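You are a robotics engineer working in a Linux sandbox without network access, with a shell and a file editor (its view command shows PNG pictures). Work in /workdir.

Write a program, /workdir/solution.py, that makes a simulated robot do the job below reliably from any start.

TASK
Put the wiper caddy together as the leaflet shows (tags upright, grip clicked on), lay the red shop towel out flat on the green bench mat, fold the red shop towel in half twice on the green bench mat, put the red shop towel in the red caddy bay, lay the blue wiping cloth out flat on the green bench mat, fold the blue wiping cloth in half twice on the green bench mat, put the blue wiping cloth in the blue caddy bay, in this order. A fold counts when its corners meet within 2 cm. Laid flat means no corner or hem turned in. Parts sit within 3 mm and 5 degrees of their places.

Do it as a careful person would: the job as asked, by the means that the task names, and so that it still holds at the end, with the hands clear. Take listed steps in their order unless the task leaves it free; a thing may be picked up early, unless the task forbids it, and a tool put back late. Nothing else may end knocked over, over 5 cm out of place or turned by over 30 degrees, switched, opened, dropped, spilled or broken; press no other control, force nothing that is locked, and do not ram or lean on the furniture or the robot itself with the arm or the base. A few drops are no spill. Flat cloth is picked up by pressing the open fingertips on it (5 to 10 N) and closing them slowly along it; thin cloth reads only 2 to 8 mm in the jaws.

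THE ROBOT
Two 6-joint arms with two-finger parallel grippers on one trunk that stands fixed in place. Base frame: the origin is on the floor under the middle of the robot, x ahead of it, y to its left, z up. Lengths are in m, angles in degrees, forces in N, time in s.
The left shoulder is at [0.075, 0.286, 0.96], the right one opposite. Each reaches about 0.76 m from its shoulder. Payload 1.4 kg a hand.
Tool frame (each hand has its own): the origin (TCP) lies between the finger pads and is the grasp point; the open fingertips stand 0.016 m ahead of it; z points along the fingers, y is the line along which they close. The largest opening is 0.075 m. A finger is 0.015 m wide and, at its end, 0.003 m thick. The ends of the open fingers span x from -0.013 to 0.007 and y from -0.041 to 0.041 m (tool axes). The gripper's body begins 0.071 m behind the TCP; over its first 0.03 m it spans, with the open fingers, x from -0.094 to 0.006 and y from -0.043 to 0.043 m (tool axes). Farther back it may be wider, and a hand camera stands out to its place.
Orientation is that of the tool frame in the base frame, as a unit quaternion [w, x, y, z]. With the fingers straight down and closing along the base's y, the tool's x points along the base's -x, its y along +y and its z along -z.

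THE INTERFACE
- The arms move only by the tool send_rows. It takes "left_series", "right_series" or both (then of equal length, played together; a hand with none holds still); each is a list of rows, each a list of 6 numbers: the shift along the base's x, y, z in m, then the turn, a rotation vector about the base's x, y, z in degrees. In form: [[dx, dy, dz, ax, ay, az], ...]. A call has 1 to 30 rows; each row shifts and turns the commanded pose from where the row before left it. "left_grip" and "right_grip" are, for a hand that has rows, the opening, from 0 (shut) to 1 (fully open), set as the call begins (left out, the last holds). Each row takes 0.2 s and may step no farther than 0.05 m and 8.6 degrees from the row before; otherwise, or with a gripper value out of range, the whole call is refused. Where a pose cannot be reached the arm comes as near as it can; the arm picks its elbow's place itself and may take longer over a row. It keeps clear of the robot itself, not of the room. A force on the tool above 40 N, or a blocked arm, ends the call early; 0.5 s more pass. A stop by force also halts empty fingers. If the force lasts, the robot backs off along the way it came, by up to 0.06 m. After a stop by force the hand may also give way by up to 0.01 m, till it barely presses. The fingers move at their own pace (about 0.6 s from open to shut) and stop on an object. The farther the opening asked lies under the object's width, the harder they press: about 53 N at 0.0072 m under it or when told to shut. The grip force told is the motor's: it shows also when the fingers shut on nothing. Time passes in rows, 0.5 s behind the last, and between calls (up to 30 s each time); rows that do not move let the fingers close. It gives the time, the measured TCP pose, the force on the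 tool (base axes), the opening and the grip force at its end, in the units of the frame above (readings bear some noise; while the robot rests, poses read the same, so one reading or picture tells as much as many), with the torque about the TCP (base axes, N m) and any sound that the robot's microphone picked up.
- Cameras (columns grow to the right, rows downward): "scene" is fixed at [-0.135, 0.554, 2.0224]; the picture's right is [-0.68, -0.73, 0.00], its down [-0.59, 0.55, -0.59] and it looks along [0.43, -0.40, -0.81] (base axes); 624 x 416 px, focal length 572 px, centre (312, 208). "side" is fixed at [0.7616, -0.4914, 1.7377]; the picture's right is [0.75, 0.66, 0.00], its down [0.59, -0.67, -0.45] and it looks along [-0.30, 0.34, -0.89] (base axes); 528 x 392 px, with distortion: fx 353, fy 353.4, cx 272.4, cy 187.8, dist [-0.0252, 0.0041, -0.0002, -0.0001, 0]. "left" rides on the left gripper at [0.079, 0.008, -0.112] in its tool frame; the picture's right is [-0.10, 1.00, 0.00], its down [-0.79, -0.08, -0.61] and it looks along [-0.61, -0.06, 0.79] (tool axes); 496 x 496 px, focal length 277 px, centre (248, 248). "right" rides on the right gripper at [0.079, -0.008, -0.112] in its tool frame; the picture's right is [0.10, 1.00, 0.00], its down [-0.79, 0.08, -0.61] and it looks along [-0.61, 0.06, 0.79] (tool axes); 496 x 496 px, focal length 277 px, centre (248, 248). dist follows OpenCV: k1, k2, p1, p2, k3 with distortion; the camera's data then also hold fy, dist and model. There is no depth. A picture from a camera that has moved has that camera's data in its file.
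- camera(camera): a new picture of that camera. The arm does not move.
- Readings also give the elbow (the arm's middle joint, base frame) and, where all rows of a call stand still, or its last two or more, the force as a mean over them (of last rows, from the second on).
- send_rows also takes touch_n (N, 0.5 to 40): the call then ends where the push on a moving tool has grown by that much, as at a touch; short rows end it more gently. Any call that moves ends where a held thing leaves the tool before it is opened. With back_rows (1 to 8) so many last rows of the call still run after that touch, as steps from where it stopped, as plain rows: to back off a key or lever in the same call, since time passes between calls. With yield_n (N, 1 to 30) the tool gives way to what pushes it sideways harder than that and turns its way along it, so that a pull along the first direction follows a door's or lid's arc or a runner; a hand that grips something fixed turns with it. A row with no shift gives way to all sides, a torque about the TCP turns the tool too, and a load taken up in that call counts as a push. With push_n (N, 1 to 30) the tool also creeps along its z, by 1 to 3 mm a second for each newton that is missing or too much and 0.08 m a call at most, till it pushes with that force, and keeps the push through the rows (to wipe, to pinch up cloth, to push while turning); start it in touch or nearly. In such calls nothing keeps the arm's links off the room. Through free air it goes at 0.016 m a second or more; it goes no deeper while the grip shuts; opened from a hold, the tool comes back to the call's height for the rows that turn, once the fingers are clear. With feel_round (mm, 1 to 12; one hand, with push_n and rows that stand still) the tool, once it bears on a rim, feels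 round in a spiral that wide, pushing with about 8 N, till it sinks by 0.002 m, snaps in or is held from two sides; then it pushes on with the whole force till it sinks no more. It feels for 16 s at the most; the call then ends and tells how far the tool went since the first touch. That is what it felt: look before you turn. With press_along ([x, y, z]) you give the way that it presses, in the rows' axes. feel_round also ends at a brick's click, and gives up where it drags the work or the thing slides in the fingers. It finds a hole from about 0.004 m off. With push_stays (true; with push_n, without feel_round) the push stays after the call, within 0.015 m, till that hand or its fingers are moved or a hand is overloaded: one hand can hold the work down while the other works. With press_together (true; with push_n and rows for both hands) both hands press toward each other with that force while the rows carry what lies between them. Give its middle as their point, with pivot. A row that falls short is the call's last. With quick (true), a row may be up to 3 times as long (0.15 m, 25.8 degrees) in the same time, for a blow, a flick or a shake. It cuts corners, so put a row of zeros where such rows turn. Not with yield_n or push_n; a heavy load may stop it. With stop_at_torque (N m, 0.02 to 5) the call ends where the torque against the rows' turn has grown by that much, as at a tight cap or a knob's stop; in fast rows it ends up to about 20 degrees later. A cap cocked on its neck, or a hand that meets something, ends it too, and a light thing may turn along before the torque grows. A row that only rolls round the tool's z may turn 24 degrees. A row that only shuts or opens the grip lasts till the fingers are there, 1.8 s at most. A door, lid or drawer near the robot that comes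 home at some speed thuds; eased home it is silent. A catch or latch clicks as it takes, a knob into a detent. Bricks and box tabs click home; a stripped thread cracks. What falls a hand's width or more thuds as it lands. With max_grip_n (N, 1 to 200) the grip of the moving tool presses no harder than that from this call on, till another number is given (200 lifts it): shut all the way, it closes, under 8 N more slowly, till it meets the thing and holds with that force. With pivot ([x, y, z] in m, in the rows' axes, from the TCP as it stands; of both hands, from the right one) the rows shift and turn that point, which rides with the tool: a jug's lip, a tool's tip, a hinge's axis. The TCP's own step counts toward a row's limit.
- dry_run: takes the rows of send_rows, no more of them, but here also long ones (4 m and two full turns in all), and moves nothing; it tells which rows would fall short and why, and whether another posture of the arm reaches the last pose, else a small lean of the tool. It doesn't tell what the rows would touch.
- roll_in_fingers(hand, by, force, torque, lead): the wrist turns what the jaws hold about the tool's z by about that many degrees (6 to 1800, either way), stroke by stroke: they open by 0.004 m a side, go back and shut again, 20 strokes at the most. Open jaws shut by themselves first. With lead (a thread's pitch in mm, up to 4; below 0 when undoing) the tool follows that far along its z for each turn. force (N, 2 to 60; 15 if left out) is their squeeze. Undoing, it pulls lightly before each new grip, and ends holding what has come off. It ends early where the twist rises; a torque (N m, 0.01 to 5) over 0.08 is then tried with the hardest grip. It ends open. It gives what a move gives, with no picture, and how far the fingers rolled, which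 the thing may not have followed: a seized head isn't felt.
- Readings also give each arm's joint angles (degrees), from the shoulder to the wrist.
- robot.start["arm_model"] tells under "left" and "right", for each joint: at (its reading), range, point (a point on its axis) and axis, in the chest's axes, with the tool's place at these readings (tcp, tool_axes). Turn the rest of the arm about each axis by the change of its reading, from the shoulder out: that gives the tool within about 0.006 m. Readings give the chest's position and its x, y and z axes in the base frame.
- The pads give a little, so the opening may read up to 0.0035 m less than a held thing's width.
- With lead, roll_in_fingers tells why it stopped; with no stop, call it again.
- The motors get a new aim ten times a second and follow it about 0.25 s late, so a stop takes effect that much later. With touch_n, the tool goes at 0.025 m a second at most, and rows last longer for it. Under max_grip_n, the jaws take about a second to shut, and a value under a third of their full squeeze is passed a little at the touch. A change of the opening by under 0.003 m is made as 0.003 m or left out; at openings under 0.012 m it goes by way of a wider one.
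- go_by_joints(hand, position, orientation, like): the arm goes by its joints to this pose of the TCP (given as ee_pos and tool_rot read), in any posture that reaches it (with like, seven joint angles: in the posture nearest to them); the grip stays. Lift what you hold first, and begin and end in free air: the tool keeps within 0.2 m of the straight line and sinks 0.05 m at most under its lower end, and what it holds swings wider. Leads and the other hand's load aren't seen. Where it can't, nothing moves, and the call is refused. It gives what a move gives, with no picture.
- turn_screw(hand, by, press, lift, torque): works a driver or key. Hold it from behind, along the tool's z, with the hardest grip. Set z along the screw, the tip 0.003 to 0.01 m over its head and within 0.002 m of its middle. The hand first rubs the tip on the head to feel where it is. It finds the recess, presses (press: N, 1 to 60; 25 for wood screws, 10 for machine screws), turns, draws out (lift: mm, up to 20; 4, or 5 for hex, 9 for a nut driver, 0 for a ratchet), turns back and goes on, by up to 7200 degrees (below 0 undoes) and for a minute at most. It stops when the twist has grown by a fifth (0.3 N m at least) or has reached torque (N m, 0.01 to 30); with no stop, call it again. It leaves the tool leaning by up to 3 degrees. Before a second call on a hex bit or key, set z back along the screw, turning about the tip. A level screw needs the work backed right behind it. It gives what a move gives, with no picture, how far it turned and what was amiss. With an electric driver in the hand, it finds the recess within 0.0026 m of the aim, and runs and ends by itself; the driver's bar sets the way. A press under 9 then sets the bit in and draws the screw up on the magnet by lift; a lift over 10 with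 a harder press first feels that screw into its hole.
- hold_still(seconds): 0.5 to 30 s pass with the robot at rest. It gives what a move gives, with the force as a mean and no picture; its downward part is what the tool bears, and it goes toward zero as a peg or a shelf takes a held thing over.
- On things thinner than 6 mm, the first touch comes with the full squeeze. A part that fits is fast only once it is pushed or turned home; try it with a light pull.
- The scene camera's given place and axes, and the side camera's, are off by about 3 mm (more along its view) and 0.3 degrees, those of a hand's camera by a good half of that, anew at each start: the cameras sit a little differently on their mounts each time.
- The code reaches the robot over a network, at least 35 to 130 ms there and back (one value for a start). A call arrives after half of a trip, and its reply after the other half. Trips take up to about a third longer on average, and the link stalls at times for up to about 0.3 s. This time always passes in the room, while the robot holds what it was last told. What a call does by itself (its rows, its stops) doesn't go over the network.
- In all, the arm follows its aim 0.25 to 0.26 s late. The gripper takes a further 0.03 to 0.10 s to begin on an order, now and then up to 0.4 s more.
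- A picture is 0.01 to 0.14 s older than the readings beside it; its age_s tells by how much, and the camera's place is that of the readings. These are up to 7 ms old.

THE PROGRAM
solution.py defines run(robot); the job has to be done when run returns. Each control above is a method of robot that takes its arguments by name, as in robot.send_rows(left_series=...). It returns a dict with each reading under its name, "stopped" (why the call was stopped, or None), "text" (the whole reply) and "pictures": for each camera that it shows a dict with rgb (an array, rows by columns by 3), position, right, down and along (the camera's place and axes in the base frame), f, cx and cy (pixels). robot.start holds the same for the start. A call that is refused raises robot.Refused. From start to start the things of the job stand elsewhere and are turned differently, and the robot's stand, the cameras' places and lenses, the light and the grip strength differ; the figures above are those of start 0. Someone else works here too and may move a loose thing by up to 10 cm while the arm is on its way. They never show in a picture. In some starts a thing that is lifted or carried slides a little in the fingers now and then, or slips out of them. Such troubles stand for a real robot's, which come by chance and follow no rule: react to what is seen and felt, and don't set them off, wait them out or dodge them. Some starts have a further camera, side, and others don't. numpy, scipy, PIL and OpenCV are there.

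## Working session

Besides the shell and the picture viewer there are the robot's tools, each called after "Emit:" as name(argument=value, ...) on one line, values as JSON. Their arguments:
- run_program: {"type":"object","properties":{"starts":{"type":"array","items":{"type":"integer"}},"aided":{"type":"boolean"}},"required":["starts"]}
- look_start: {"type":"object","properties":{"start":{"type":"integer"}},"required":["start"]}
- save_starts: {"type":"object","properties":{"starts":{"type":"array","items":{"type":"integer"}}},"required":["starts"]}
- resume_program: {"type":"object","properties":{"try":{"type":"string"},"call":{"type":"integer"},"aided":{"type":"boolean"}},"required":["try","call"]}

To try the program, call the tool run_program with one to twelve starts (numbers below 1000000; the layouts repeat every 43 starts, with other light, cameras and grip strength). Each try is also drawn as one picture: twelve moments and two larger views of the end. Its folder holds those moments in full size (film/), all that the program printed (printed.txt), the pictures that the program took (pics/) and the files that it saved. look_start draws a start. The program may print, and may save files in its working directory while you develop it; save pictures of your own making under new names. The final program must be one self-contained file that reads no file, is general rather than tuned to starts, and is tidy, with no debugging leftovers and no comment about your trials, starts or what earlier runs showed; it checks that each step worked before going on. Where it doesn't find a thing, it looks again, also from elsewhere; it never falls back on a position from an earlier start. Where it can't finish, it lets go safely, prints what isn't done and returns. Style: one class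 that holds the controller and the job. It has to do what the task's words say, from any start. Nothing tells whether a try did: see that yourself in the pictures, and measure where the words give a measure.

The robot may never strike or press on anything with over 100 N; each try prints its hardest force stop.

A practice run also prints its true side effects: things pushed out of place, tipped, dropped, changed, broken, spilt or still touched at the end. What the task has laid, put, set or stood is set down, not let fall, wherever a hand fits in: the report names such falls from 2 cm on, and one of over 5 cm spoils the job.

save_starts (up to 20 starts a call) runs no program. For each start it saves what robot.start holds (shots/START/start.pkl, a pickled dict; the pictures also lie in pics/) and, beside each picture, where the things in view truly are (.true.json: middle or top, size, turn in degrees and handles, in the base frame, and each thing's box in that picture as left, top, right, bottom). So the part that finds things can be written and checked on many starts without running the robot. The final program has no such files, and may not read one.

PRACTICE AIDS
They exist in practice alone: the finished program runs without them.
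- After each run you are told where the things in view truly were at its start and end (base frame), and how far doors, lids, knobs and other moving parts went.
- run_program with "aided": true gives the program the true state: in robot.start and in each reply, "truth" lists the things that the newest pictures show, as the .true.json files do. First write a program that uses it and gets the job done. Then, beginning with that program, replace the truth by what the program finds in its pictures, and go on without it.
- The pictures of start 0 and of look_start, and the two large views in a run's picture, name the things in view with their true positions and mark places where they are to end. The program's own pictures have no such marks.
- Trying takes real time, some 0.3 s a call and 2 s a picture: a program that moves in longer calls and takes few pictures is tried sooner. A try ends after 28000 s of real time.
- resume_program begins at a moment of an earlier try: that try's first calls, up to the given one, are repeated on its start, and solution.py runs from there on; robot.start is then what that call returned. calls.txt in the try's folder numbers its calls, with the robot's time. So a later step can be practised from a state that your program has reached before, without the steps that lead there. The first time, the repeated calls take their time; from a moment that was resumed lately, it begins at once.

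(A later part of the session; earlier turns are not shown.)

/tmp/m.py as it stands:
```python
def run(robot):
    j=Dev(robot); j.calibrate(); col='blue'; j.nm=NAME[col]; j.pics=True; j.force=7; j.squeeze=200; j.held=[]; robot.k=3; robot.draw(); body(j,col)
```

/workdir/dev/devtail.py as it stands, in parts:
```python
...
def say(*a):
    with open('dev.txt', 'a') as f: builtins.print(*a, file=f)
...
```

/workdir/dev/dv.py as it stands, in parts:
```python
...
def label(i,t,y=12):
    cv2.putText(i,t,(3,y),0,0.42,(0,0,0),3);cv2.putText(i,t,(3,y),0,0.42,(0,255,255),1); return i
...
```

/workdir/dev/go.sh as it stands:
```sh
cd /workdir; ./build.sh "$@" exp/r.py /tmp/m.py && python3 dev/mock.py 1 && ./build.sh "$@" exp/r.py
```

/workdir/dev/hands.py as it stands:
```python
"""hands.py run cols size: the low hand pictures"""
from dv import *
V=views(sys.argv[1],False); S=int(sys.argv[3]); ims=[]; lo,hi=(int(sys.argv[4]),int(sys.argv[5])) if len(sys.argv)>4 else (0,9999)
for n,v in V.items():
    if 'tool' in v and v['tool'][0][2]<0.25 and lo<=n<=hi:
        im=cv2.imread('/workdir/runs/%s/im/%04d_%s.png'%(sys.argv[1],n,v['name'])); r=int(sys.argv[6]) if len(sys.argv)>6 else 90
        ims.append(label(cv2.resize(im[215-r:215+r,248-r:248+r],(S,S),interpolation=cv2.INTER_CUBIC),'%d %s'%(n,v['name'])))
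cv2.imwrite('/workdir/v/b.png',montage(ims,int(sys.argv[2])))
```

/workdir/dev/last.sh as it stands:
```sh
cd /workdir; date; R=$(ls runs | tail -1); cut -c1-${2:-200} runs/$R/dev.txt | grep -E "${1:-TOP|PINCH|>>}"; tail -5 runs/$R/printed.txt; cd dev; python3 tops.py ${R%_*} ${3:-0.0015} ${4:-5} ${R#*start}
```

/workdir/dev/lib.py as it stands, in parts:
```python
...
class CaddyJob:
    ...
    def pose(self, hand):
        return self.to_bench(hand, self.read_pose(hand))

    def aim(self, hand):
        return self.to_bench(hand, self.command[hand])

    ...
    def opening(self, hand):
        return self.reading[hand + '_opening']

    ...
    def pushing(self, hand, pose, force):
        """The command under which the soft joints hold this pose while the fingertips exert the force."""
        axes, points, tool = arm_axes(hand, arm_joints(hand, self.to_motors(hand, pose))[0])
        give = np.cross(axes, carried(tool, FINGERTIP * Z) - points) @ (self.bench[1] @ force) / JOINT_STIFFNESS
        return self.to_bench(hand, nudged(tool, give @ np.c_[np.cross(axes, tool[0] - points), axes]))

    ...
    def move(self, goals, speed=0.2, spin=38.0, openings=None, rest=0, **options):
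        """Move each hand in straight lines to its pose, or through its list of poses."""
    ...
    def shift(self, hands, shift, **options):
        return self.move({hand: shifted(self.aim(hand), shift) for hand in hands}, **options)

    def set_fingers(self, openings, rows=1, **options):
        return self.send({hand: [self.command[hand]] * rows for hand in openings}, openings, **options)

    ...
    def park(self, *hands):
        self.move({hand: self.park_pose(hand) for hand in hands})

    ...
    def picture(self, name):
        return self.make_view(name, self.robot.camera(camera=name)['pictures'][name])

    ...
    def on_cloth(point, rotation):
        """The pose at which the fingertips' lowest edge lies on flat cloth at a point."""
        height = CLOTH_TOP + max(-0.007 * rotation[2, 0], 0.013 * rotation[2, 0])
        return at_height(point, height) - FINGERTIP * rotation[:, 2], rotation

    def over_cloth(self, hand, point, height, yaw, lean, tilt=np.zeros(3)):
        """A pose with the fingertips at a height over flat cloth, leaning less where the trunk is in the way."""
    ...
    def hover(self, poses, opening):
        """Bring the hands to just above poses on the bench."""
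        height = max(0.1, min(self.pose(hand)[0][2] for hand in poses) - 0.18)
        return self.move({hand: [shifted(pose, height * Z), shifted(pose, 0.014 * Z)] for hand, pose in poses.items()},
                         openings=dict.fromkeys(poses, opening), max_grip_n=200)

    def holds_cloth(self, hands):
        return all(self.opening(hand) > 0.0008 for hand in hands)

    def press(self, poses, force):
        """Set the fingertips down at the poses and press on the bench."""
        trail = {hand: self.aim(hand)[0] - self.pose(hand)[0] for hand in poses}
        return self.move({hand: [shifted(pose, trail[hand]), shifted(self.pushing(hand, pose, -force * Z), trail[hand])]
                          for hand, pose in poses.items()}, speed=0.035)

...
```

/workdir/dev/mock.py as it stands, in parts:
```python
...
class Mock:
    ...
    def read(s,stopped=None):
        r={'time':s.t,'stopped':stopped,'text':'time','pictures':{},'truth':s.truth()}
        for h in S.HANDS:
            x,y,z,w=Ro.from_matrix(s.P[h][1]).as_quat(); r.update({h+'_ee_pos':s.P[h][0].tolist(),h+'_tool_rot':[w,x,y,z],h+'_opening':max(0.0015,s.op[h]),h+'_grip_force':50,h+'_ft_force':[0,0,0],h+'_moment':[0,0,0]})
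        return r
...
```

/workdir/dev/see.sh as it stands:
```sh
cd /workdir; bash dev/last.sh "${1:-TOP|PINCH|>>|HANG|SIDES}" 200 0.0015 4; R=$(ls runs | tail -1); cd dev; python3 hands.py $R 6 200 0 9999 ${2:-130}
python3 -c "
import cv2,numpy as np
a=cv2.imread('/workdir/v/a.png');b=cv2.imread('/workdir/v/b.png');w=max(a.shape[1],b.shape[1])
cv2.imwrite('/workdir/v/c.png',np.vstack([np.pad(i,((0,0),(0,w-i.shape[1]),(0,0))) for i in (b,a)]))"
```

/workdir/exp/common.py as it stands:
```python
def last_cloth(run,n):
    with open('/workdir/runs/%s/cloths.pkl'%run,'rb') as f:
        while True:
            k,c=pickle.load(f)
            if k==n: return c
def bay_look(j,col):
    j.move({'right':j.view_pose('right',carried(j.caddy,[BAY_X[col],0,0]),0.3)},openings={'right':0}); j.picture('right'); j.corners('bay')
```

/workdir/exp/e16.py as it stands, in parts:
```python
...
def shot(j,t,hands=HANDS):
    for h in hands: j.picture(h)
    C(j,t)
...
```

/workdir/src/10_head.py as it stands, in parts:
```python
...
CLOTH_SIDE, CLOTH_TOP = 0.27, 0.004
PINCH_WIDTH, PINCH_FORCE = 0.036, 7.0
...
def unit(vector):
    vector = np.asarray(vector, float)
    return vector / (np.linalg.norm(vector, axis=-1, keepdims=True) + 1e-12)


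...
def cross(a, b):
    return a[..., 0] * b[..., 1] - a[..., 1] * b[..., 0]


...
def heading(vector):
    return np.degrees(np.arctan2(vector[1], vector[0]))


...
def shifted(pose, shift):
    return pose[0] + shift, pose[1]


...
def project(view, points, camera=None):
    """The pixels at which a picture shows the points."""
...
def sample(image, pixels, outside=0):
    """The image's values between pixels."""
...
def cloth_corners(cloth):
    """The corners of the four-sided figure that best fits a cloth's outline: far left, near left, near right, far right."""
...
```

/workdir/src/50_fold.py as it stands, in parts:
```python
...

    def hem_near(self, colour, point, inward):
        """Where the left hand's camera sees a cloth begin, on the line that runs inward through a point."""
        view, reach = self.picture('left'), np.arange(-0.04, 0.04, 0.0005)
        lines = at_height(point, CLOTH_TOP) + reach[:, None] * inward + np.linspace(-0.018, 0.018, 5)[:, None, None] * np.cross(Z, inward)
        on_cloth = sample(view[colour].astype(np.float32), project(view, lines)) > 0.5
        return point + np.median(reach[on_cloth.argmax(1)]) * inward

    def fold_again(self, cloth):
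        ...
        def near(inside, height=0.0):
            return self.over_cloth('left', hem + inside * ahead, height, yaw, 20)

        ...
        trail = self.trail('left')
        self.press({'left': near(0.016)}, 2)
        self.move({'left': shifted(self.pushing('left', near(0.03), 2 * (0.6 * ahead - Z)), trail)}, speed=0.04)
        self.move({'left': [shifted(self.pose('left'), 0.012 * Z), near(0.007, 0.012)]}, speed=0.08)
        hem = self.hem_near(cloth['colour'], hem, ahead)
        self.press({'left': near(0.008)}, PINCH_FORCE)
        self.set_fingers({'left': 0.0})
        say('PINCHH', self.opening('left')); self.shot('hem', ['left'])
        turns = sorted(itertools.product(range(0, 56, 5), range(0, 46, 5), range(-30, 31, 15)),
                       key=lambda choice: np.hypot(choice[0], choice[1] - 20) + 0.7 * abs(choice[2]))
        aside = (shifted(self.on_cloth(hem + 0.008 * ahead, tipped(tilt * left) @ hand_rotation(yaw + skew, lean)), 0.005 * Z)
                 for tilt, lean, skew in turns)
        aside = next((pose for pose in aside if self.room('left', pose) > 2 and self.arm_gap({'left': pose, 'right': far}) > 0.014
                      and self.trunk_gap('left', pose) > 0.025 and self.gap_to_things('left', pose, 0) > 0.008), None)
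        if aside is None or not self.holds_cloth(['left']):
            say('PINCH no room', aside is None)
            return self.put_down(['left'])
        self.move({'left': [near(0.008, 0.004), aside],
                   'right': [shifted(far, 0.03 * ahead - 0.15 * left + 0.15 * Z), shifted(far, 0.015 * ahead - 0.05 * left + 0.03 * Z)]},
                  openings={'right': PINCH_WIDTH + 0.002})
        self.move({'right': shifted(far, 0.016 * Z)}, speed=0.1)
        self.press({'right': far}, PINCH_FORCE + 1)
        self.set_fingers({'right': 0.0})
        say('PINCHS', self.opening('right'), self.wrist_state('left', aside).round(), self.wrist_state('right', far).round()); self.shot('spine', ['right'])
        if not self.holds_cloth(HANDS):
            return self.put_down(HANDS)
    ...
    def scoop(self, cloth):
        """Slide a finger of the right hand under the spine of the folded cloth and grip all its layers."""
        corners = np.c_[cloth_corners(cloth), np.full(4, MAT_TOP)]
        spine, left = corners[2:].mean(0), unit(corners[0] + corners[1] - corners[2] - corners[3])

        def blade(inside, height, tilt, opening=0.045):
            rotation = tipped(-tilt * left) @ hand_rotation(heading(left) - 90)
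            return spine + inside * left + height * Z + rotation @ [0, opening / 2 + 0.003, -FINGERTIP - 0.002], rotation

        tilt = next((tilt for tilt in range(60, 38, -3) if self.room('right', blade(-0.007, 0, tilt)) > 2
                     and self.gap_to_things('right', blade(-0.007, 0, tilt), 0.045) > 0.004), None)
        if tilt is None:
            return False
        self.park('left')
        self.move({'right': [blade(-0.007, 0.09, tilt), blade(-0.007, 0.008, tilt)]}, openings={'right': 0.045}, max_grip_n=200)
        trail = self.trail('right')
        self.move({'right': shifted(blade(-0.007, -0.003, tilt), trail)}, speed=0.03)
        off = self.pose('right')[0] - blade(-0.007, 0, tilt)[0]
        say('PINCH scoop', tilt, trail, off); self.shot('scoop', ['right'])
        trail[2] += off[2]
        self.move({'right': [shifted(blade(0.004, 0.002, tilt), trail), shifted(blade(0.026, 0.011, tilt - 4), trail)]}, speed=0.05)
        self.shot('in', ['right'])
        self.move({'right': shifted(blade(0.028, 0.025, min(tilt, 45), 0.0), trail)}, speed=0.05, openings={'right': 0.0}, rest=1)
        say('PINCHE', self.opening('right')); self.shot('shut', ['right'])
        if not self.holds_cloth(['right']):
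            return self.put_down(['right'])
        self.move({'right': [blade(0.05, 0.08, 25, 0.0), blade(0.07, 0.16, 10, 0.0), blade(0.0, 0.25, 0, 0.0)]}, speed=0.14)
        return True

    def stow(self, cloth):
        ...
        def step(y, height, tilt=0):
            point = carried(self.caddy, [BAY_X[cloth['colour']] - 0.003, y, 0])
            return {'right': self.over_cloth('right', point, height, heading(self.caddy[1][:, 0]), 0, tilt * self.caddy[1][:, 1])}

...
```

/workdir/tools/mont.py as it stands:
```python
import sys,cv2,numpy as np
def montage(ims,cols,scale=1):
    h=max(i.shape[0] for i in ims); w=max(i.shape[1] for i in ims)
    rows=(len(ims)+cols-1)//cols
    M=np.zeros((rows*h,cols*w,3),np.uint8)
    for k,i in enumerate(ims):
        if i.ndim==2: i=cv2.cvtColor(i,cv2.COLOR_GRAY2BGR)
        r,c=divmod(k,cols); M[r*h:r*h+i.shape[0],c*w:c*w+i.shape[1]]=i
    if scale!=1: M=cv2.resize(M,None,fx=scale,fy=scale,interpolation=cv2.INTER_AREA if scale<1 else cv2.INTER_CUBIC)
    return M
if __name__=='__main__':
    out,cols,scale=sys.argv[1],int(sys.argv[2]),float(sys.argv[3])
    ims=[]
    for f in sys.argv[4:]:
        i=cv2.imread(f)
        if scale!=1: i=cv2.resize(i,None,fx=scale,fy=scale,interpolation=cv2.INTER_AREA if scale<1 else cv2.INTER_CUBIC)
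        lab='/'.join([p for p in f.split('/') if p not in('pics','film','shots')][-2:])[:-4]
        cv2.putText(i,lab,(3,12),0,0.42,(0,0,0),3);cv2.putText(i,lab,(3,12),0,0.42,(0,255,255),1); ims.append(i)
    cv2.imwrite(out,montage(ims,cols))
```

View /workdir/v/a.png

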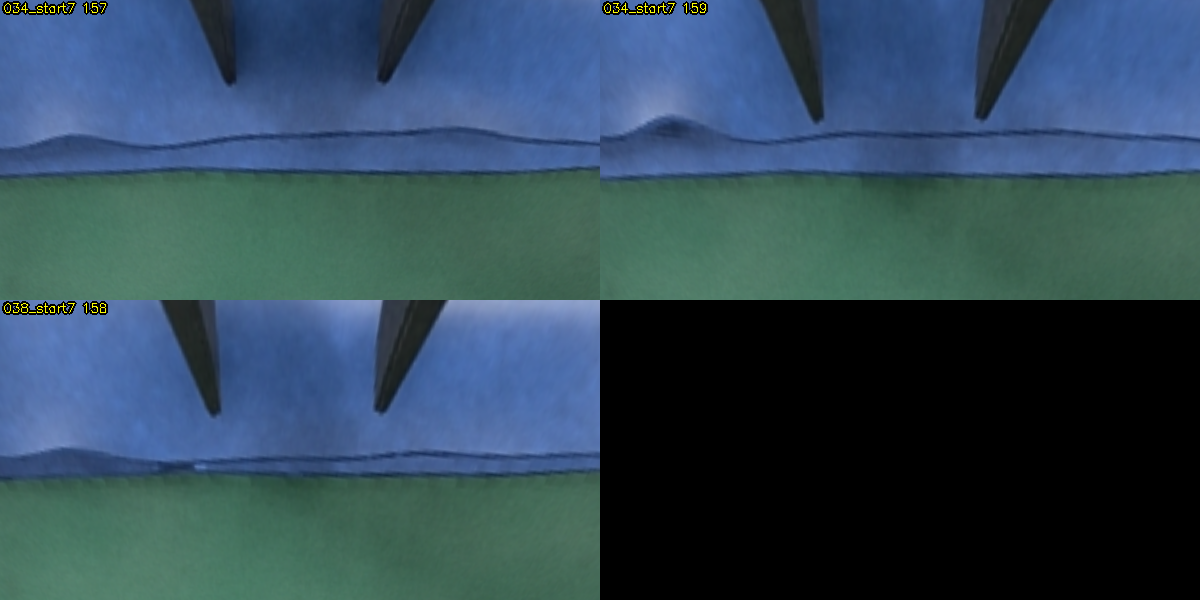

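```bash
cd /workdir && python3 - <<'E'
p='src/10_head.py'; s=open(p).read()
s+='''

def hem_edges(view, colour, point, inward):
    """How far inward of a point a folded cloth begins, and how far the dark edge of its upper layer lies."""
    reach = np.arange(-0.03, 0.05, 0.0005)
    lines = point + reach[:, None] * inward + np.linspace(-0.024, 0.024, 35)[:, None, None] * np.cross(Z, inward)
    pixels = project(view, lines)
    cloth, clear, light = (sample(image.astype(np.float32), pixels).reshape(7, 5, -1).mean(1)
                           for image in (view[colour], view['clear'], np.log(view['image'].max(2) + 10)))
    lower = reach[(cloth > 0.5).argmax(1)]
    dark = cv2.morphologyEx(light, cv2.MORPH_BLACKHAT, np.ones((1, 9))) * (clear > 0.9) * (reach > lower[:, None] + 0.003)
    upper = np.where(dark.max(1) > 0.08, reach[dark.argmax(1)], lower)
    say('PINCH edges', (lower * 1000).round(1), (upper * 1000).round(1), dark.max(1).round(2))
    return np.median(lower), np.median(upper)
'''
open(p,'w').write(s)
p='src/50_fold.py'; s=open(p).read()
a=s.index("    def hem_near("); b=s.index("        turns = sorted(")
s=s[:a]+'''    def take_hems(self, colour, hem, ahead):
        """Pinch both hems of the strip with the left hand; gives the place, or None if that failed.
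        A pinch catches only the layers that it touches, so the upper hem is first pushed back off the lower one."""
        def at(inside, height=0.0):
            return self.over_cloth('left', hem + inside * ahead, height, heading(ahead), 20)

        self.hover({'left': at(0.016)}, PINCH_WIDTH)
        for attempt in range(6):
            trail = self.trail('left')
            lower, upper = hem_edges(self.picture('left'), colour, hem, ahead)
            if not -0.02 < lower < 0.025:
                break
            if upper - lower < 0.008:
                self.press({'left': at(upper + 0.017)}, 2)
                self.move({'left': shifted(self.pushing('left', at(lower + 0.031), 2 * (0.6 * ahead - Z)), trail)}, speed=0.04)
                for _ in range(4):
                    lower, upper = hem_edges(self.picture('left'), colour, hem, ahead)
                    if upper - lower > 0.0092:
                        break
                    self.shift(['left'], min(0.006, 0.012 + lower - upper) * ahead, speed=0.04)
                self.move({'left': [shifted(self.pose('left'), 0.012 * Z), at(upper - 0.002, 0.012)]}, speed=0.08)
                continue
            inside = max(upper - 0.003, lower + 0.0075)
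            self.press({'left': at(inside)}, PINCH_FORCE)
            self.set_fingers({'left': 0.0})
            self.move({'left': at(inside, 0.016)}, speed=0.08, openings={'left': 0.0})
            view = self.picture('left')
            below = hem + (lower + 0.004) * ahead + np.linspace(-0.01, 0.01, 9)[:, None] * np.cross(Z, ahead)
            say('PINCHH', self.opening('left'), sample(view[colour], project(view, below))); self.corners('hem')
            if self.holds_cloth(['left']) and sample(view[colour], project(view, below)).mean() < 0.4:
                return hem + inside * ahead
            self.press({'left': at(inside)}, 2)
            self.set_fingers({'left': PINCH_WIDTH})
            self.move({'left': [shifted(self.pose('left'), 0.012 * Z), at(inside, 0.014)]}, speed=0.08)
        self.shift(['left'], 0.08 * Z)
        return None

    def fold_again(self, cloth):
        """Lift the strip by the middle of its hems and of its spine, and trail it onto the mat toward the right."""
        corners = np.c_[cloth_corners(cloth), np.full(4, CLOTH_TOP)]
        left = unit(corners[0] + corners[1] - corners[2] - corners[3])
        ahead, yaw = np.cross(left, Z), heading(left) - 90
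        stances = self.stances('right', [(0, yaw, [corners[::3].mean(0) - 0.028 * ahead])], PINCH_WIDTH)
        if not stances:
            return False
        far = stances[0][1][0]
        self.park('right')
        hem = self.take_hems(cloth['colour'], corners[1:3].mean(0), ahead)
        if hem is None:
            return False
'''+s[b:]
s=s.replace("self.on_cloth(hem + 0.008 * ahead, tipped","self.on_cloth(hem, tipped")
s=s.replace("if aside is None or not self.holds_cloth(['left']):\n            say('PINCH no room', aside is None)","if aside is None:\n            say('PINCH no room')")
s=s.replace("{'left': [near(0.008, 0.004), aside],","{'left': [shifted(self.aim('left'), -0.01 * Z), aside],")
s=s.replace("heading(self.caddy[1][:, 0]), 0, tilt","heading(self.caddy[1][:, 0]), 14, tilt")
open(p,'w').write(s)
E
bash dev/go.sh exp/common.py
```

```text
ok sim 43 real 7
```

Emit:
resume_program(try="031_start7", call=152, aided=true)

```text
start 7: the program ran to its end; ended at 308 s after 62 calls; force stops 0; side effects: none; picture: runs/039_start7/film.png
truly, at the start (base frame, m): divider middle [0.351, -0.49, 0.788], turned 21.0 degrees; red tag middle [0.528, -0.46, 0.781], turned 5.0 degrees; blue tag middle [0.703, -0.456, 0.781], turned 9.0 degrees; carry grip middle [0.621, -0.136, 0.753], turned 57.0 degrees; red shop towel middle [0.363, 0.343, 0.758], its own corners [[0.408, 0.37, 0.741], [0.451, 0.326, 0.757], [0.299, 0.359, 0.741], [0.326, 0.429, 0.741]], 27% lying open; green bench mat top [0.425, 0.0, 0.742], turned -90.0 degrees; red caddy bay top [0.368, -0.305, 0.744], turned -90.0 degrees; blue wiping cloth middle [0.582, 0.264, 0.755], its own corners [[0.496, 0.277, 0.741], [0.548, 0.169, 0.744], [0.567, 0.173, 0.761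], [0.603, 0.39, 0.741]], 26% lying open; blue caddy bay top [0.562, -0.305, 0.744], turned -90.0 degrees; divider stand middle [0.351, -0.49, 0.753], turned 21.0 degrees; wiper caddy middle [0.465, -0.301, 0.765], turned -90.0 degrees; first tag stand middle [0.528, -0.46, 0.753], turned 5.0 degrees
truly, at the end (base frame, m): divider middle [0.351, -0.49, 0.788], turned 21.0 degrees; red tag middle [0.528, -0.46, 0.781], turned 5.0 degrees; blue tag middle [0.703, -0.456, 0.781], turned 9.0 degrees; carry grip middle [0.621, -0.136, 0.753], turned 57.0 degrees; red shop towel middle [0.363, 0.343, 0.758], its own corners [[0.408, 0.37, 0.741], [0.451, 0.326, 0.757], [0.299, 0.359, 0.741], [0.326, 0.429, 0.741]], 27% lying open; green bench mat top [0.425, 0.0, 0.742], turned -90.0 degrees; red caddy bay top [0.368, -0.305, 0.744], turned -90.0 degrees; blue wiping cloth middle [0.567, -0.294, 0.753], its own corners [[0.513, -0.373, 0.746], [0.502, -0.375, 0.749], [0.497, -0.357, 0.746], [0.553, -0.297, 0.755]], 27% lying open; blue caddy bay top [0.562, -0.305, 0.744], turned -90.0 degrees; wiper caddy middle [0.465, -0.301, 0.765], turned -90.0 degrees; first tag stand middle [0.528, -0.46, 0.753], turned 5.0 degrees; second tag stand middle [0.703, -0.456, 0.753], turned 9.0 degrees; divider stand middle [0.351, -0.49, 0.753], turned 21.0 degrees; leaflet middle [0.813, 0.021, 0.873], turned -78.0 degrees
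```

```bash
bash /workdir/dev/see.sh "" 150
```

```text
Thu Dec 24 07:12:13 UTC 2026
PINCH edges [-1.5 -1.5 -1.  -1.  -1.  -1.  -0.5] [-1.5 -1.5 -1.  -1.  -1.  -1.  -0.5] [0.03 0.02 0.01 0.01 0.02 0.02 0.01]
PINCH edges [-1.5 -1.  -1.  -0.5 -0.5  0.   0.5] [6.5 7.  6.5 6.  6.  6.  7. ] [0.23 0.18 0.14 0.16 0.29 0.28 0.11]
PINCH edges [-1.  -1.  -0.5 -0.5  0.   0.   0.5] [12.5 12.5 13.  13.  13.  12.5 12. ] [0.37 0.36 0.26 0.31 0.32 0.37 0.36]
PINCH edges [-0.5 -0.5  0.   0.   0.5  0.5  1. ] [ 9.5  9.5 10.  10.  10.5 10.   9.5] [0.27 0.29 0.3  0.21 0.23 0.34 0.33]
PINCHH 0.0032 [1 1 0 0 0 0 0 1 1]
HANG hem [[-107, 132, 3], [-100, -108, 3], [-100, -107, 5], [-100, 121, 6]] [  2.  13. 228. 229. 239. 240.]
PINCH edges [0.  0.5 1.5 4.5 5.  1.  0.5] [0.  5.  1.5 4.5 5.  1.  0.5] [0.07 0.21 0.07 0.04 0.02 0.05 0.07]
PINCH edges [0.5 1.  1.5 3.5 5.5 1.5 1. ] [18.5 18.5 18.  20.5  5.5 19.5 20. ] [0.44 0.31 0.25 0.12 0.06 0.28 0.37]
PINCH edges [0.  0.5 1.  3.5 5.  1.5 1. ] [14.  14.  14.5  3.5  5.  16.5 16.5] [0.24 0.33 0.1  0.04 0.06 0.19 0.3 ]
PINCHH 0.0025 [1 1 1 0 0 0 0 0 0]
HANG hem [[-115, 124, 3], [-112, -91, 3], [-111, -95, 4], [-105, 116, 5]] [  4.  13. 207. 211. 215. 219.]
PINCHS 0.0018 [-46. -29.   0.  13.] [  0. -10.   0.   1.]
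HANG spine [[-118, 115, 3], [-112, -91, 3], [-109, -96, 4], [-100, 111, 5]] [  6.  19. 202. 206. 207. 211.]
HANG up2 [[-112, 201, 28], [-112, 159, 31], [-92, 165, 21], [-72, 196, 35]] [23. 39. 41. 42. 42. 55.]
TOP 192 blue 0.0192 0.26 [[156, 123, 142, 137], [4, 7, 7, 12], 8] t=280
HANG top [[-115, 130, 3], [-117, 116, 3], [-94, 124, 3], [-74, 126, 11]] [14. 22. 22. 24. 42. 45.]
PINCH scoop 60 [-0.0007 -0.0012 -0.0015] [0.0001 0.0001 0.0001]
HANG scoop [[-115, 130, 3], [-117, 116, 3], [-94, 124, 3], [-74, 126, 11]] [14. 22. 22. 24. 42. 45.]
HANG in [[-116, 132, 3], [-119, 118, 3], [-94, 124, 3], [-75, 127, 9]] [14. 20. 23. 26. 42. 45.]
PINCHE 0.003
HANG shut [[-117, 132, 3], [-119, 118, 3], [-94, 123, 3], [-75, 127, 10]] [14. 21. 25. 25. 43. 45.]
HANG over [[96, -418, 27], [108, -475, 79], [101, -473, 80], [115, -418, 66]] [ 7. 43. 58. 59. 77. 78.]
HANG rim [[92, -428, 23], [84, -435, 31], [81, -421, 43], [119, -340, 21]] [ 13.  19.  24.  92.  92. 102.]
HANG down [[89, -373, 7], [77, -374, 10], [72, -356, 6], [129, -296, 14]] [12. 19. 24. 83. 87. 94.]
HANG bay [[88, -373, 6], [77, -375, 9], [72, -357, 6], [128, -297, 15]] [12. 19. 23. 83. 86. 93.]
```

View /workdir/v/c.png

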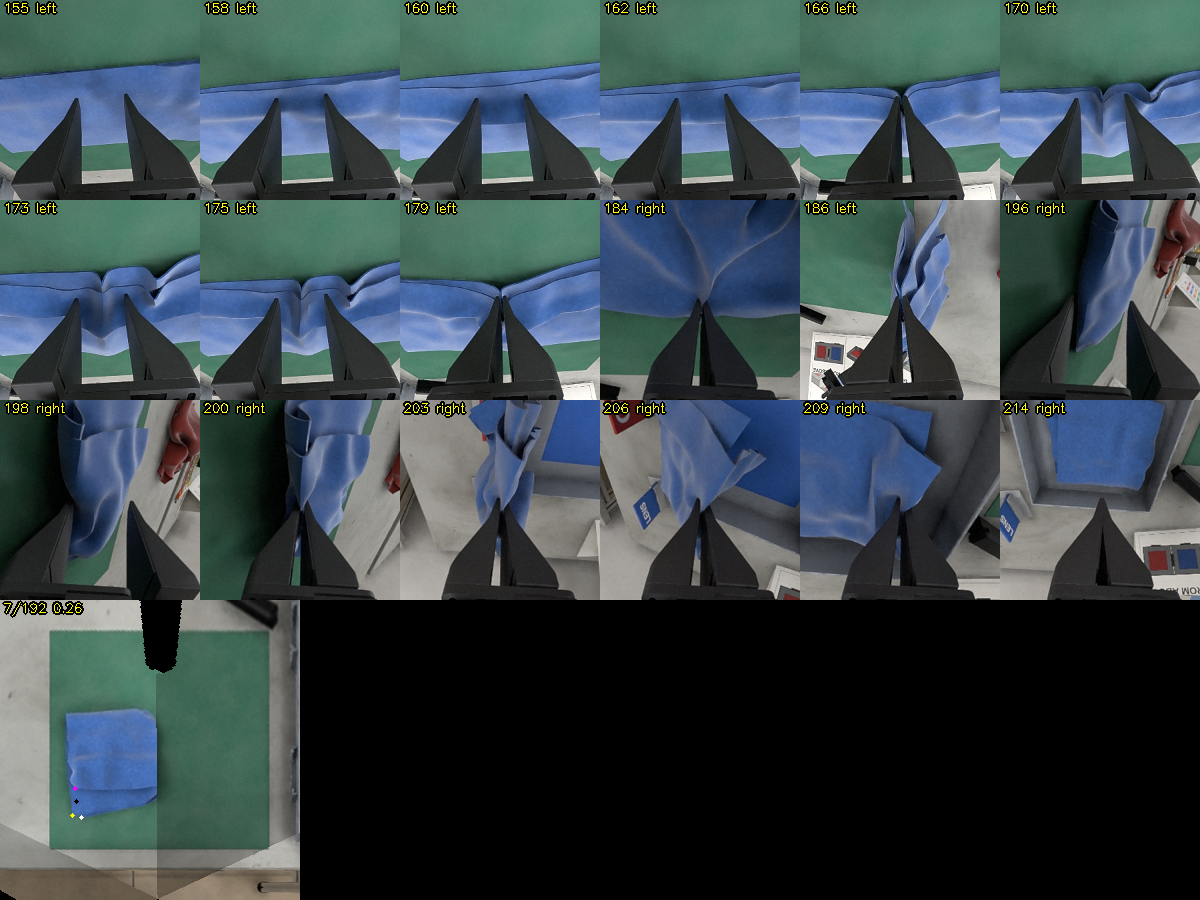

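```bash
cd /workdir && python3 - <<'E'
p='src/50_fold.py'; s=open(p).read()
s=s.replace("project(view, below)).mean() < 0.4","project(view, below)).mean() < 0.8")
s=s.replace("self.move({'left': at(inside, 0.016)}, speed=0.08","self.move({'left': at(inside, 0.02)}, speed=0.08")
s=s.replace("if upper - lower > 0.0092:","if upper - lower > 0.0097:").replace("min(0.006, 0.012 + lower - upper)","min(0.005, 0.0115 + lower - upper)").replace("if upper - lower < 0.008:","if upper - lower < 0.007:")
s=s.replace("def blade(inside, height, tilt, opening=0.045):","def blade(inside, height, tilt, opening=0.05):").replace("range(60, 38, -3)","range(66, 44, -3)").replace("tilt), 0.045) > 0.004","tilt), 0.05) > 0.004").replace("openings={'right': 0.045}","openings={'right': 0.05}")
a=s.index("        self.move({'right': [shifted(blade(0.004, 0.002"); b=s.index("        say('PINCHE'")
s=s[:a]+'''        self.move({'right': [shifted(blade(inside, height, tilt), trail) for inside, height in ((-0.004, 0.0015), (self.deep, 0.003))]}, speed=0.06)
        self.shot('in', ['right'])
        self.move({'right': shifted(blade(self.deep, 0.014, tilt - 8), trail)}, speed=0.06)
        self.move({'right': shifted(blade(self.deep + 0.002, 0.026, tilt - 16, 0.0), trail)}, speed=0.05, openings={'right': 0.0}, rest=1)
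'''+s[b:]
open(p,'w').write(s)
E
echo "Dev.deep = 0.017" >> dev/devtail.py
bash dev/go.sh exp/common.py
```

```text
ok sim 43 real 6
```

Emit:
resume_program(try="031_start7", call=152, aided=true)

```text
start 7: the program ran to its end; ended at 318 s after 71 calls; force stops 0; side effects: none; picture: runs/040_start7/film.png
truly, at the start (base frame, m): divider middle [0.351, -0.49, 0.788], turned 21.0 degrees; red tag middle [0.528, -0.46, 0.781], turned 5.0 degrees; blue tag middle [0.703, -0.456, 0.781], turned 9.0 degrees; carry grip middle [0.621, -0.136, 0.753], turned 57.0 degrees; red shop towel middle [0.363, 0.343, 0.758], its own corners [[0.408, 0.37, 0.741], [0.451, 0.326, 0.757], [0.299, 0.359, 0.741], [0.326, 0.429, 0.741]], 27% lying open; green bench mat top [0.425, 0.0, 0.742], turned -90.0 degrees; red caddy bay top [0.368, -0.305, 0.744], turned -90.0 degrees; blue wiping cloth middle [0.582, 0.264, 0.755], its own corners [[0.496, 0.277, 0.741], [0.548, 0.169, 0.744], [0.567, 0.173, 0.761], [0.603, 0.39, 0.741]], 26% lying open; blue caddy bay top [0.562, -0.305, 0.744], turned -90.0 degrees; divider stand middle [0.351, -0.49, 0.753], turned 21.0 degrees; wiper caddy middle [0.465, -0.301, 0.765], turned -90.0 degrees; first tag stand middle [0.528, -0.46, 0.753], turned 5.0 degrees
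truly, at the end (base frame, m): divider middle [0.351, -0.49, 0.788], turned 21.0 degrees; red tag middle [0.528, -0.46, 0.781], turned 5.0 degrees; blue tag middle [0.703, -0.456, 0.781], turned 9.0 degrees; carry grip middle [0.621, -0.136, 0.753], turned 57.0 degrees; red shop towel middle [0.363, 0.343, 0.758], its own corners [[0.408, 0.37, 0.741], [0.451, 0.326, 0.757], [0.299, 0.359, 0.741], [0.326, 0.429, 0.741]], 27% lying open; green bench mat top [0.425, 0.0, 0.742], turned -90.0 degrees; red caddy bay top [0.368, -0.305, 0.744], turned -90.0 degrees; blue wiping cloth middle [0.568, -0.297, 0.749], its own corners [[0.535, -0.38, 0.752], [0.518, -0.384, 0.753], [0.504, -0.369, 0.747], [0.53, -0.365, 0.747]], 28% lying open; blue caddy bay top [0.562, -0.305, 0.744], turned -90.0 degrees; wiper caddy middle [0.465, -0.301, 0.765], turned -90.0 degrees; first tag stand middle [0.528, -0.46, 0.753], turned 5.0 degrees; second tag stand middle [0.703, -0.456, 0.753], turned 9.0 degrees; divider stand middle [0.351, -0.49, 0.753], turned 21.0 degrees; leaflet middle [0.813, 0.021, 0.873], turned -78.0 degrees
```

```bash
bash /workdir/dev/see.sh "" 150
```

```text
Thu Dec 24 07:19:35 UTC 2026
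PINCH edges [-0.5 -0.5  0.   0.   0.   0.   0. ] [-0.5 -0.5  0.   0.   0.   0.   0. ] [0.03 0.02 0.02 0.01 0.02 0.01 0.01]
PINCH edges [-0.5 -0.5 -0.5  0.   0.   0.5  0.5] [9.  9.5 9.5 9.5 9.5 9.  9. ] [0.3  0.32 0.25 0.31 0.28 0.34 0.32]
PINCH edges [-1.  -0.5 -0.5  0.   0.   0.   0.5] [10.  11.  11.  11.  11.  10.5 10. ] [0.27 0.31 0.33 0.34 0.3  0.37 0.33]
PINCH edges [-1.5 -1.5 -1.  -1.  -1.  -0.5  0. ] [6.5 7.  7.  7.  7.  7.  6.5] [0.27 0.32 0.35 0.23 0.18 0.3  0.3 ]
PINCHH 0.0 [1 1 1 1 1 1 1 1 1]
HANG hem [[-96, 152, 3], [-93, -122, 3], [-93, -119, 5], [-93, 139, 5]] [  4.  13. 258. 261. 271. 274.]
PINCH edges [-1.  -1.  -1.  -1.   0.   0.5  0.5] [5.5 5.5 6.  6.  6.  6.  5.5] [0.31 0.33 0.21 0.18 0.22 0.28 0.21]
PINCHH 0.002 [1 1 1 1 1 1 1 1 1]
HANG hem [[-96, 152, 3], [-93, -122, 7], [-103, -103, 3], [-97, 132, 3]] [ 20.  22. 235. 254. 255. 274.]
PINCH edges [-1.  -1.  -1.  -1.  -0.5  0.   0.5] [ 5.   4.5 -1.  11.5 -0.5  0.   4. ] [0.19 0.27 0.04 0.16 0.07 0.08 0.12]
PINCH edges [-1.5 -1.5 -1.5 -1.5 -0.5 -0.5  0. ] [15.  14.5 15.5 18.5 17.  15.  14.5] [0.12 0.37 0.12 0.19 0.19 0.23 0.33]
PINCH edges [-1.5 -1.5 -1.5 -1.5 -1.  -0.5  0. ] [10.  10.  -1.5 17.5 14.  10.   9.5] [0.15 0.38 0.07 0.17 0.09 0.17 0.34]
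PINCHH 0.0025 [0 0 0 0 0 0 0 0 0]
HANG hem [[-105, 140, 3], [-108, -105, 4], [-113, -97, 3], [-99, 124, 5]] [  9.  17. 221. 229. 237. 245.]
PINCHS 0.002 [-47. -24.   0.  10.] [  0. -10.   0.   1.]
HANG spine [[-101, 130, 3], [-107, -106, 4], [-111, -98, 4], [-92, 116, 5]] [  9.  17. 215. 223. 228. 236.]
HANG up2 [[-83, 171, 12], [-106, 148, 18], [-107, 152, 28], [-75, 177, 36]] [11. 26. 33. 35. 41. 46.]
TOP 200 blue 0.0191 0.26 [[148, 128, 148, 134], [1, 10, 6, 18], 11] t=290
HANG top [[-95, 139, 3], [-109, 133, 3], [-113, 121, 4], [-87, 135, 8]] [10. 13. 15. 23. 25. 30.]
PINCH scoop 66 [-0.0003  0.0001 -0.0001] [-0.0003  0.0004  0.0004]
HANG scoop [[-95, 139, 3], [-109, 133, 3], [-113, 121, 4], [-87, 135, 8]] [10. 13. 15. 23. 25. 30.]
HANG in [[-95, 139, 3], [-109, 133, 3], [-113, 121, 3], [-87, 135, 8]] [10. 13. 15. 23. 25. 30.]
PINCHE 0.0027
HANG shut [[-96, 139, 3], [-109, 133, 3], [-113, 121, 3], [-87, 135, 8]] [11. 13. 14. 23. 25. 30.]
HANG over [[113, -426, 23], [123, -464, 83], [116, -472, 86], [114, -419, 47]] [11. 25. 58. 66. 72. 78.]
HANG rim [[112, -439, 28], [97, -446, 32], [84, -431, 36], [111, -419, 41]] [17. 20. 24. 30. 30. 32.]
HANG down [[109, -380, 12], [93, -384, 13], [80, -371, 7], [104, -365, 7]] [17. 17. 19. 23. 25. 31.]
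HANG bay [[110, -380, 12], [93, -384, 13], [79, -369, 7], [105, -365, 7]] [17. 17. 21. 23. 26. 33.]
```

View /workdir/v/c.png

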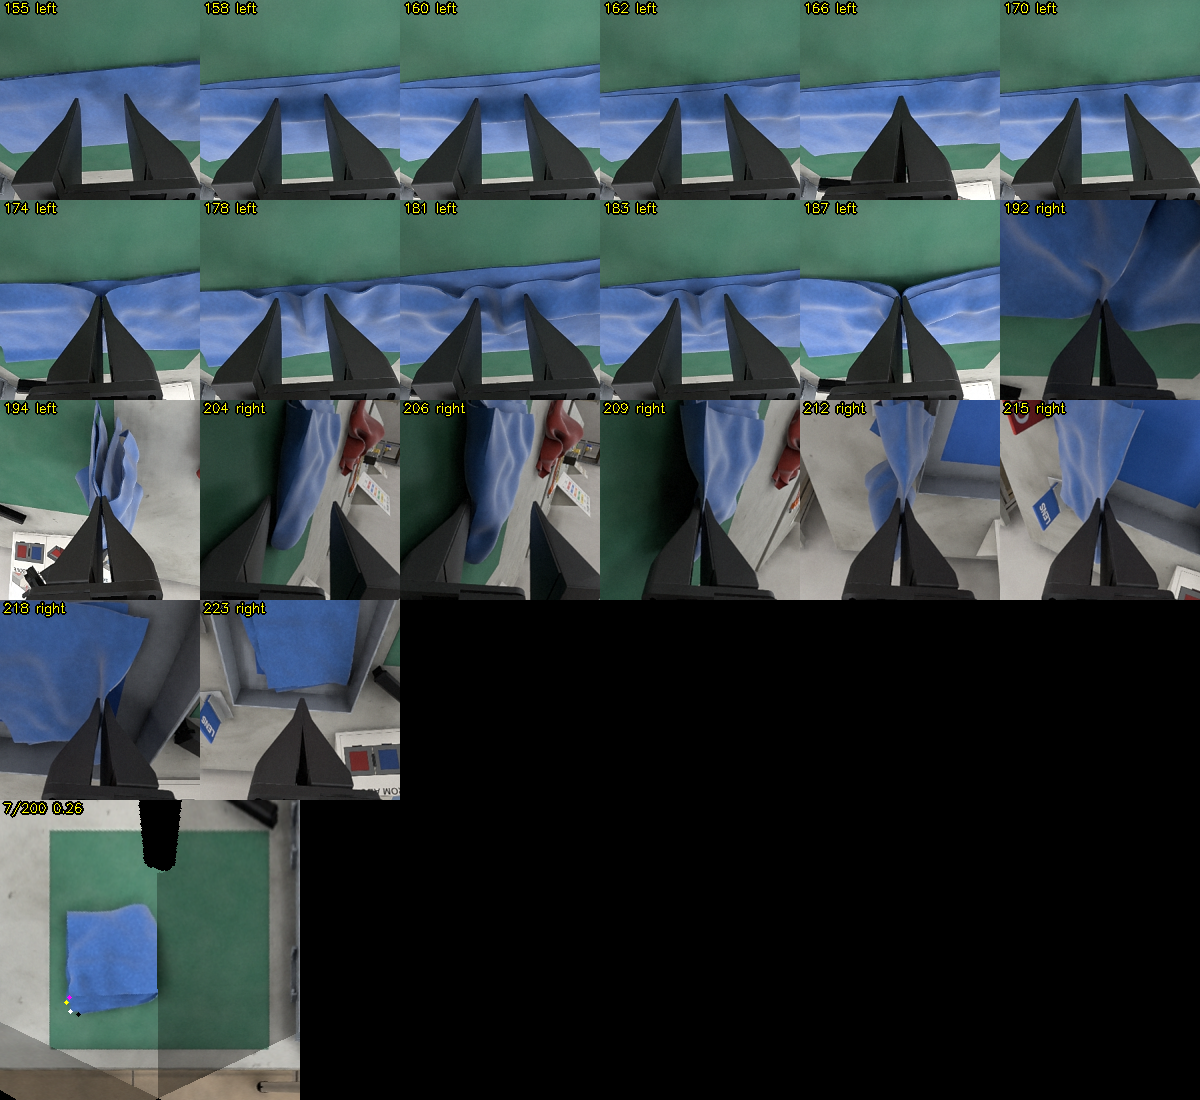

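```bash
cd /workdir; for r in 039 040; do echo $r; grep -B1 -A0 -E "take_hems 1r.*op [0-9]\.|PINCHH" runs/${r}_start7/dev.txt | cut -c1-150 | grep -v "^--"; done; cd dev; python3 -c "
from dv import *
exec(open('../exp/common.py').read())
print(cloth_corners(last_cloth('031_start7',152)))
ims=[]
for run,n in (('034_start7',161),('034_start7',163),('039_start7',166),('040_start7',187),('037_start7',187),('037_start7',191)):
    import glob
    im=cv2.imread(glob.glob('/workdir/runs/%s/im/%04d_*.png'%(run,n))[0]); r=45 if run<'037' or run>'038' else 70; cy=215 if r==45 else 170
    ims.append(label(cv2.resize(np.clip(im[cy-r:cy+r,248-r:248+r]*1.4,0,255).astype(np.uint8),(400,400),interpolation=cv2.INTER_CUBIC),run+' %d'%n))
cv2.imwrite('/workdir/v/a.png',montage(ims,3))"
```

```text
039
163 press 7r 6s t=238 | l [-93.7, 14.4, 22.0] e[15.2, -13.8, 17.5] F[0.9, 0.2, 6.0] op 36.0/0  
164 take_hems 1r 9s t=240 | l [-93.6, 9.2, 21.8] e[15.2, -19.1, 17.5] F[1.3, -0.7, 7.3] op 3.2/53  
165 take_hems 3r 8s t=242 | l [-92.9, 14.4, 34.5] e[-0.2, 0.8, -2.9] F[-0.1, 0.1, -1.2] op 3.2/53  
PINCHH 0.0032 [1 1 0 0 0 0 0 1 1]
176 press 7r 7s t=251 | l [-88.4, 15.6, 22.1] e[15.8, -14.5, 17.8] F[1.3, -1.6, 5.8] op 36.2/0  
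177 take_hems 1r 26s t=257 | l [-88.3, 15.6, 22.0] e[16.0, -14.4, 17.7] F[0.9, -0.5, 7.1] op 6.3/6  
178 take_hems 3r 7s t=259 | l [-86.7, 15.5, 33.0] e[1.2, 0.8, -4.5] F[-0.2, 0.4, 0.1] op 2.5/54  
PINCHH 0.0025 [1 1 1 0 0 0 0 0 0]
040
163 press 7r 7s t=239 | l [-94.0, 15.0, 21.9] e[14.2, -13.5, 17.0] F[-1.0, 0.4, 7.1] op 36.0/0  
164 take_hems 1r 24s t=244 | l [-93.4, 10.2, 22.0] e[14.8, -18.3, 17.3] F[-0.7, -0.7, 6.6] op 0.0/18  
165 take_hems 3r 4s t=245 | l [-93.0, 15.3, 40.1] e[-0.1, 1.2, -1.4] F[1.7, -1.4, -0.1] op 0.0/18  
PINCHH 0.0 [1 1 1 1 1 1 1 1 1]
171 press 7r 7s t=251 | l [-93.0, 14.9, 22.2] e[15.8, -14.6, 17.2] F[-0.3, -1.6, 7.3] op 36.0/0  
172 take_hems 1r 8s t=253 | l [-93.1, 15.0, 22.2] e[15.4, -14.6, 17.1] F[0.8, -0.3, 6.7] op 2.0/35  
173 take_hems 3r 4s t=254 | l [-92.8, 15.8, 38.4] e[0.1, 1.5, -3.0] F[-0.1, 0.1, -0.6] op 2.0/35  
PINCHH 0.002 [1 1 1 1 1 1 1 1 1]
184 press 7r 6s t=265 | l [-92.3, 14.0, 22.2] e[16.8, -14.5, 18.0] F[1.2, 0.3, 7.0] op 36.0/0  
185 take_hems 1r 9s t=266 | l [-92.0, 13.9, 22.2] e[17.1, -14.6, 18.0] F[-1.1, -0.3, 6.6] op 2.5/32  
186 take_hems 3r 5s t=268 | l [-92.4, 15.7, 39.0] e[-0.4, 1.1, -2.4] F[1.6, -0.9, -0.7] op 2.5/32  
PINCHH 0.0025 [0 0 0 0 0 0 0 0 0]
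[[ 0.04    0.1555]
 [-0.0955  0.1529]
 [-0.0917 -0.1236]
 [ 0.046  -0.122 ]]
```

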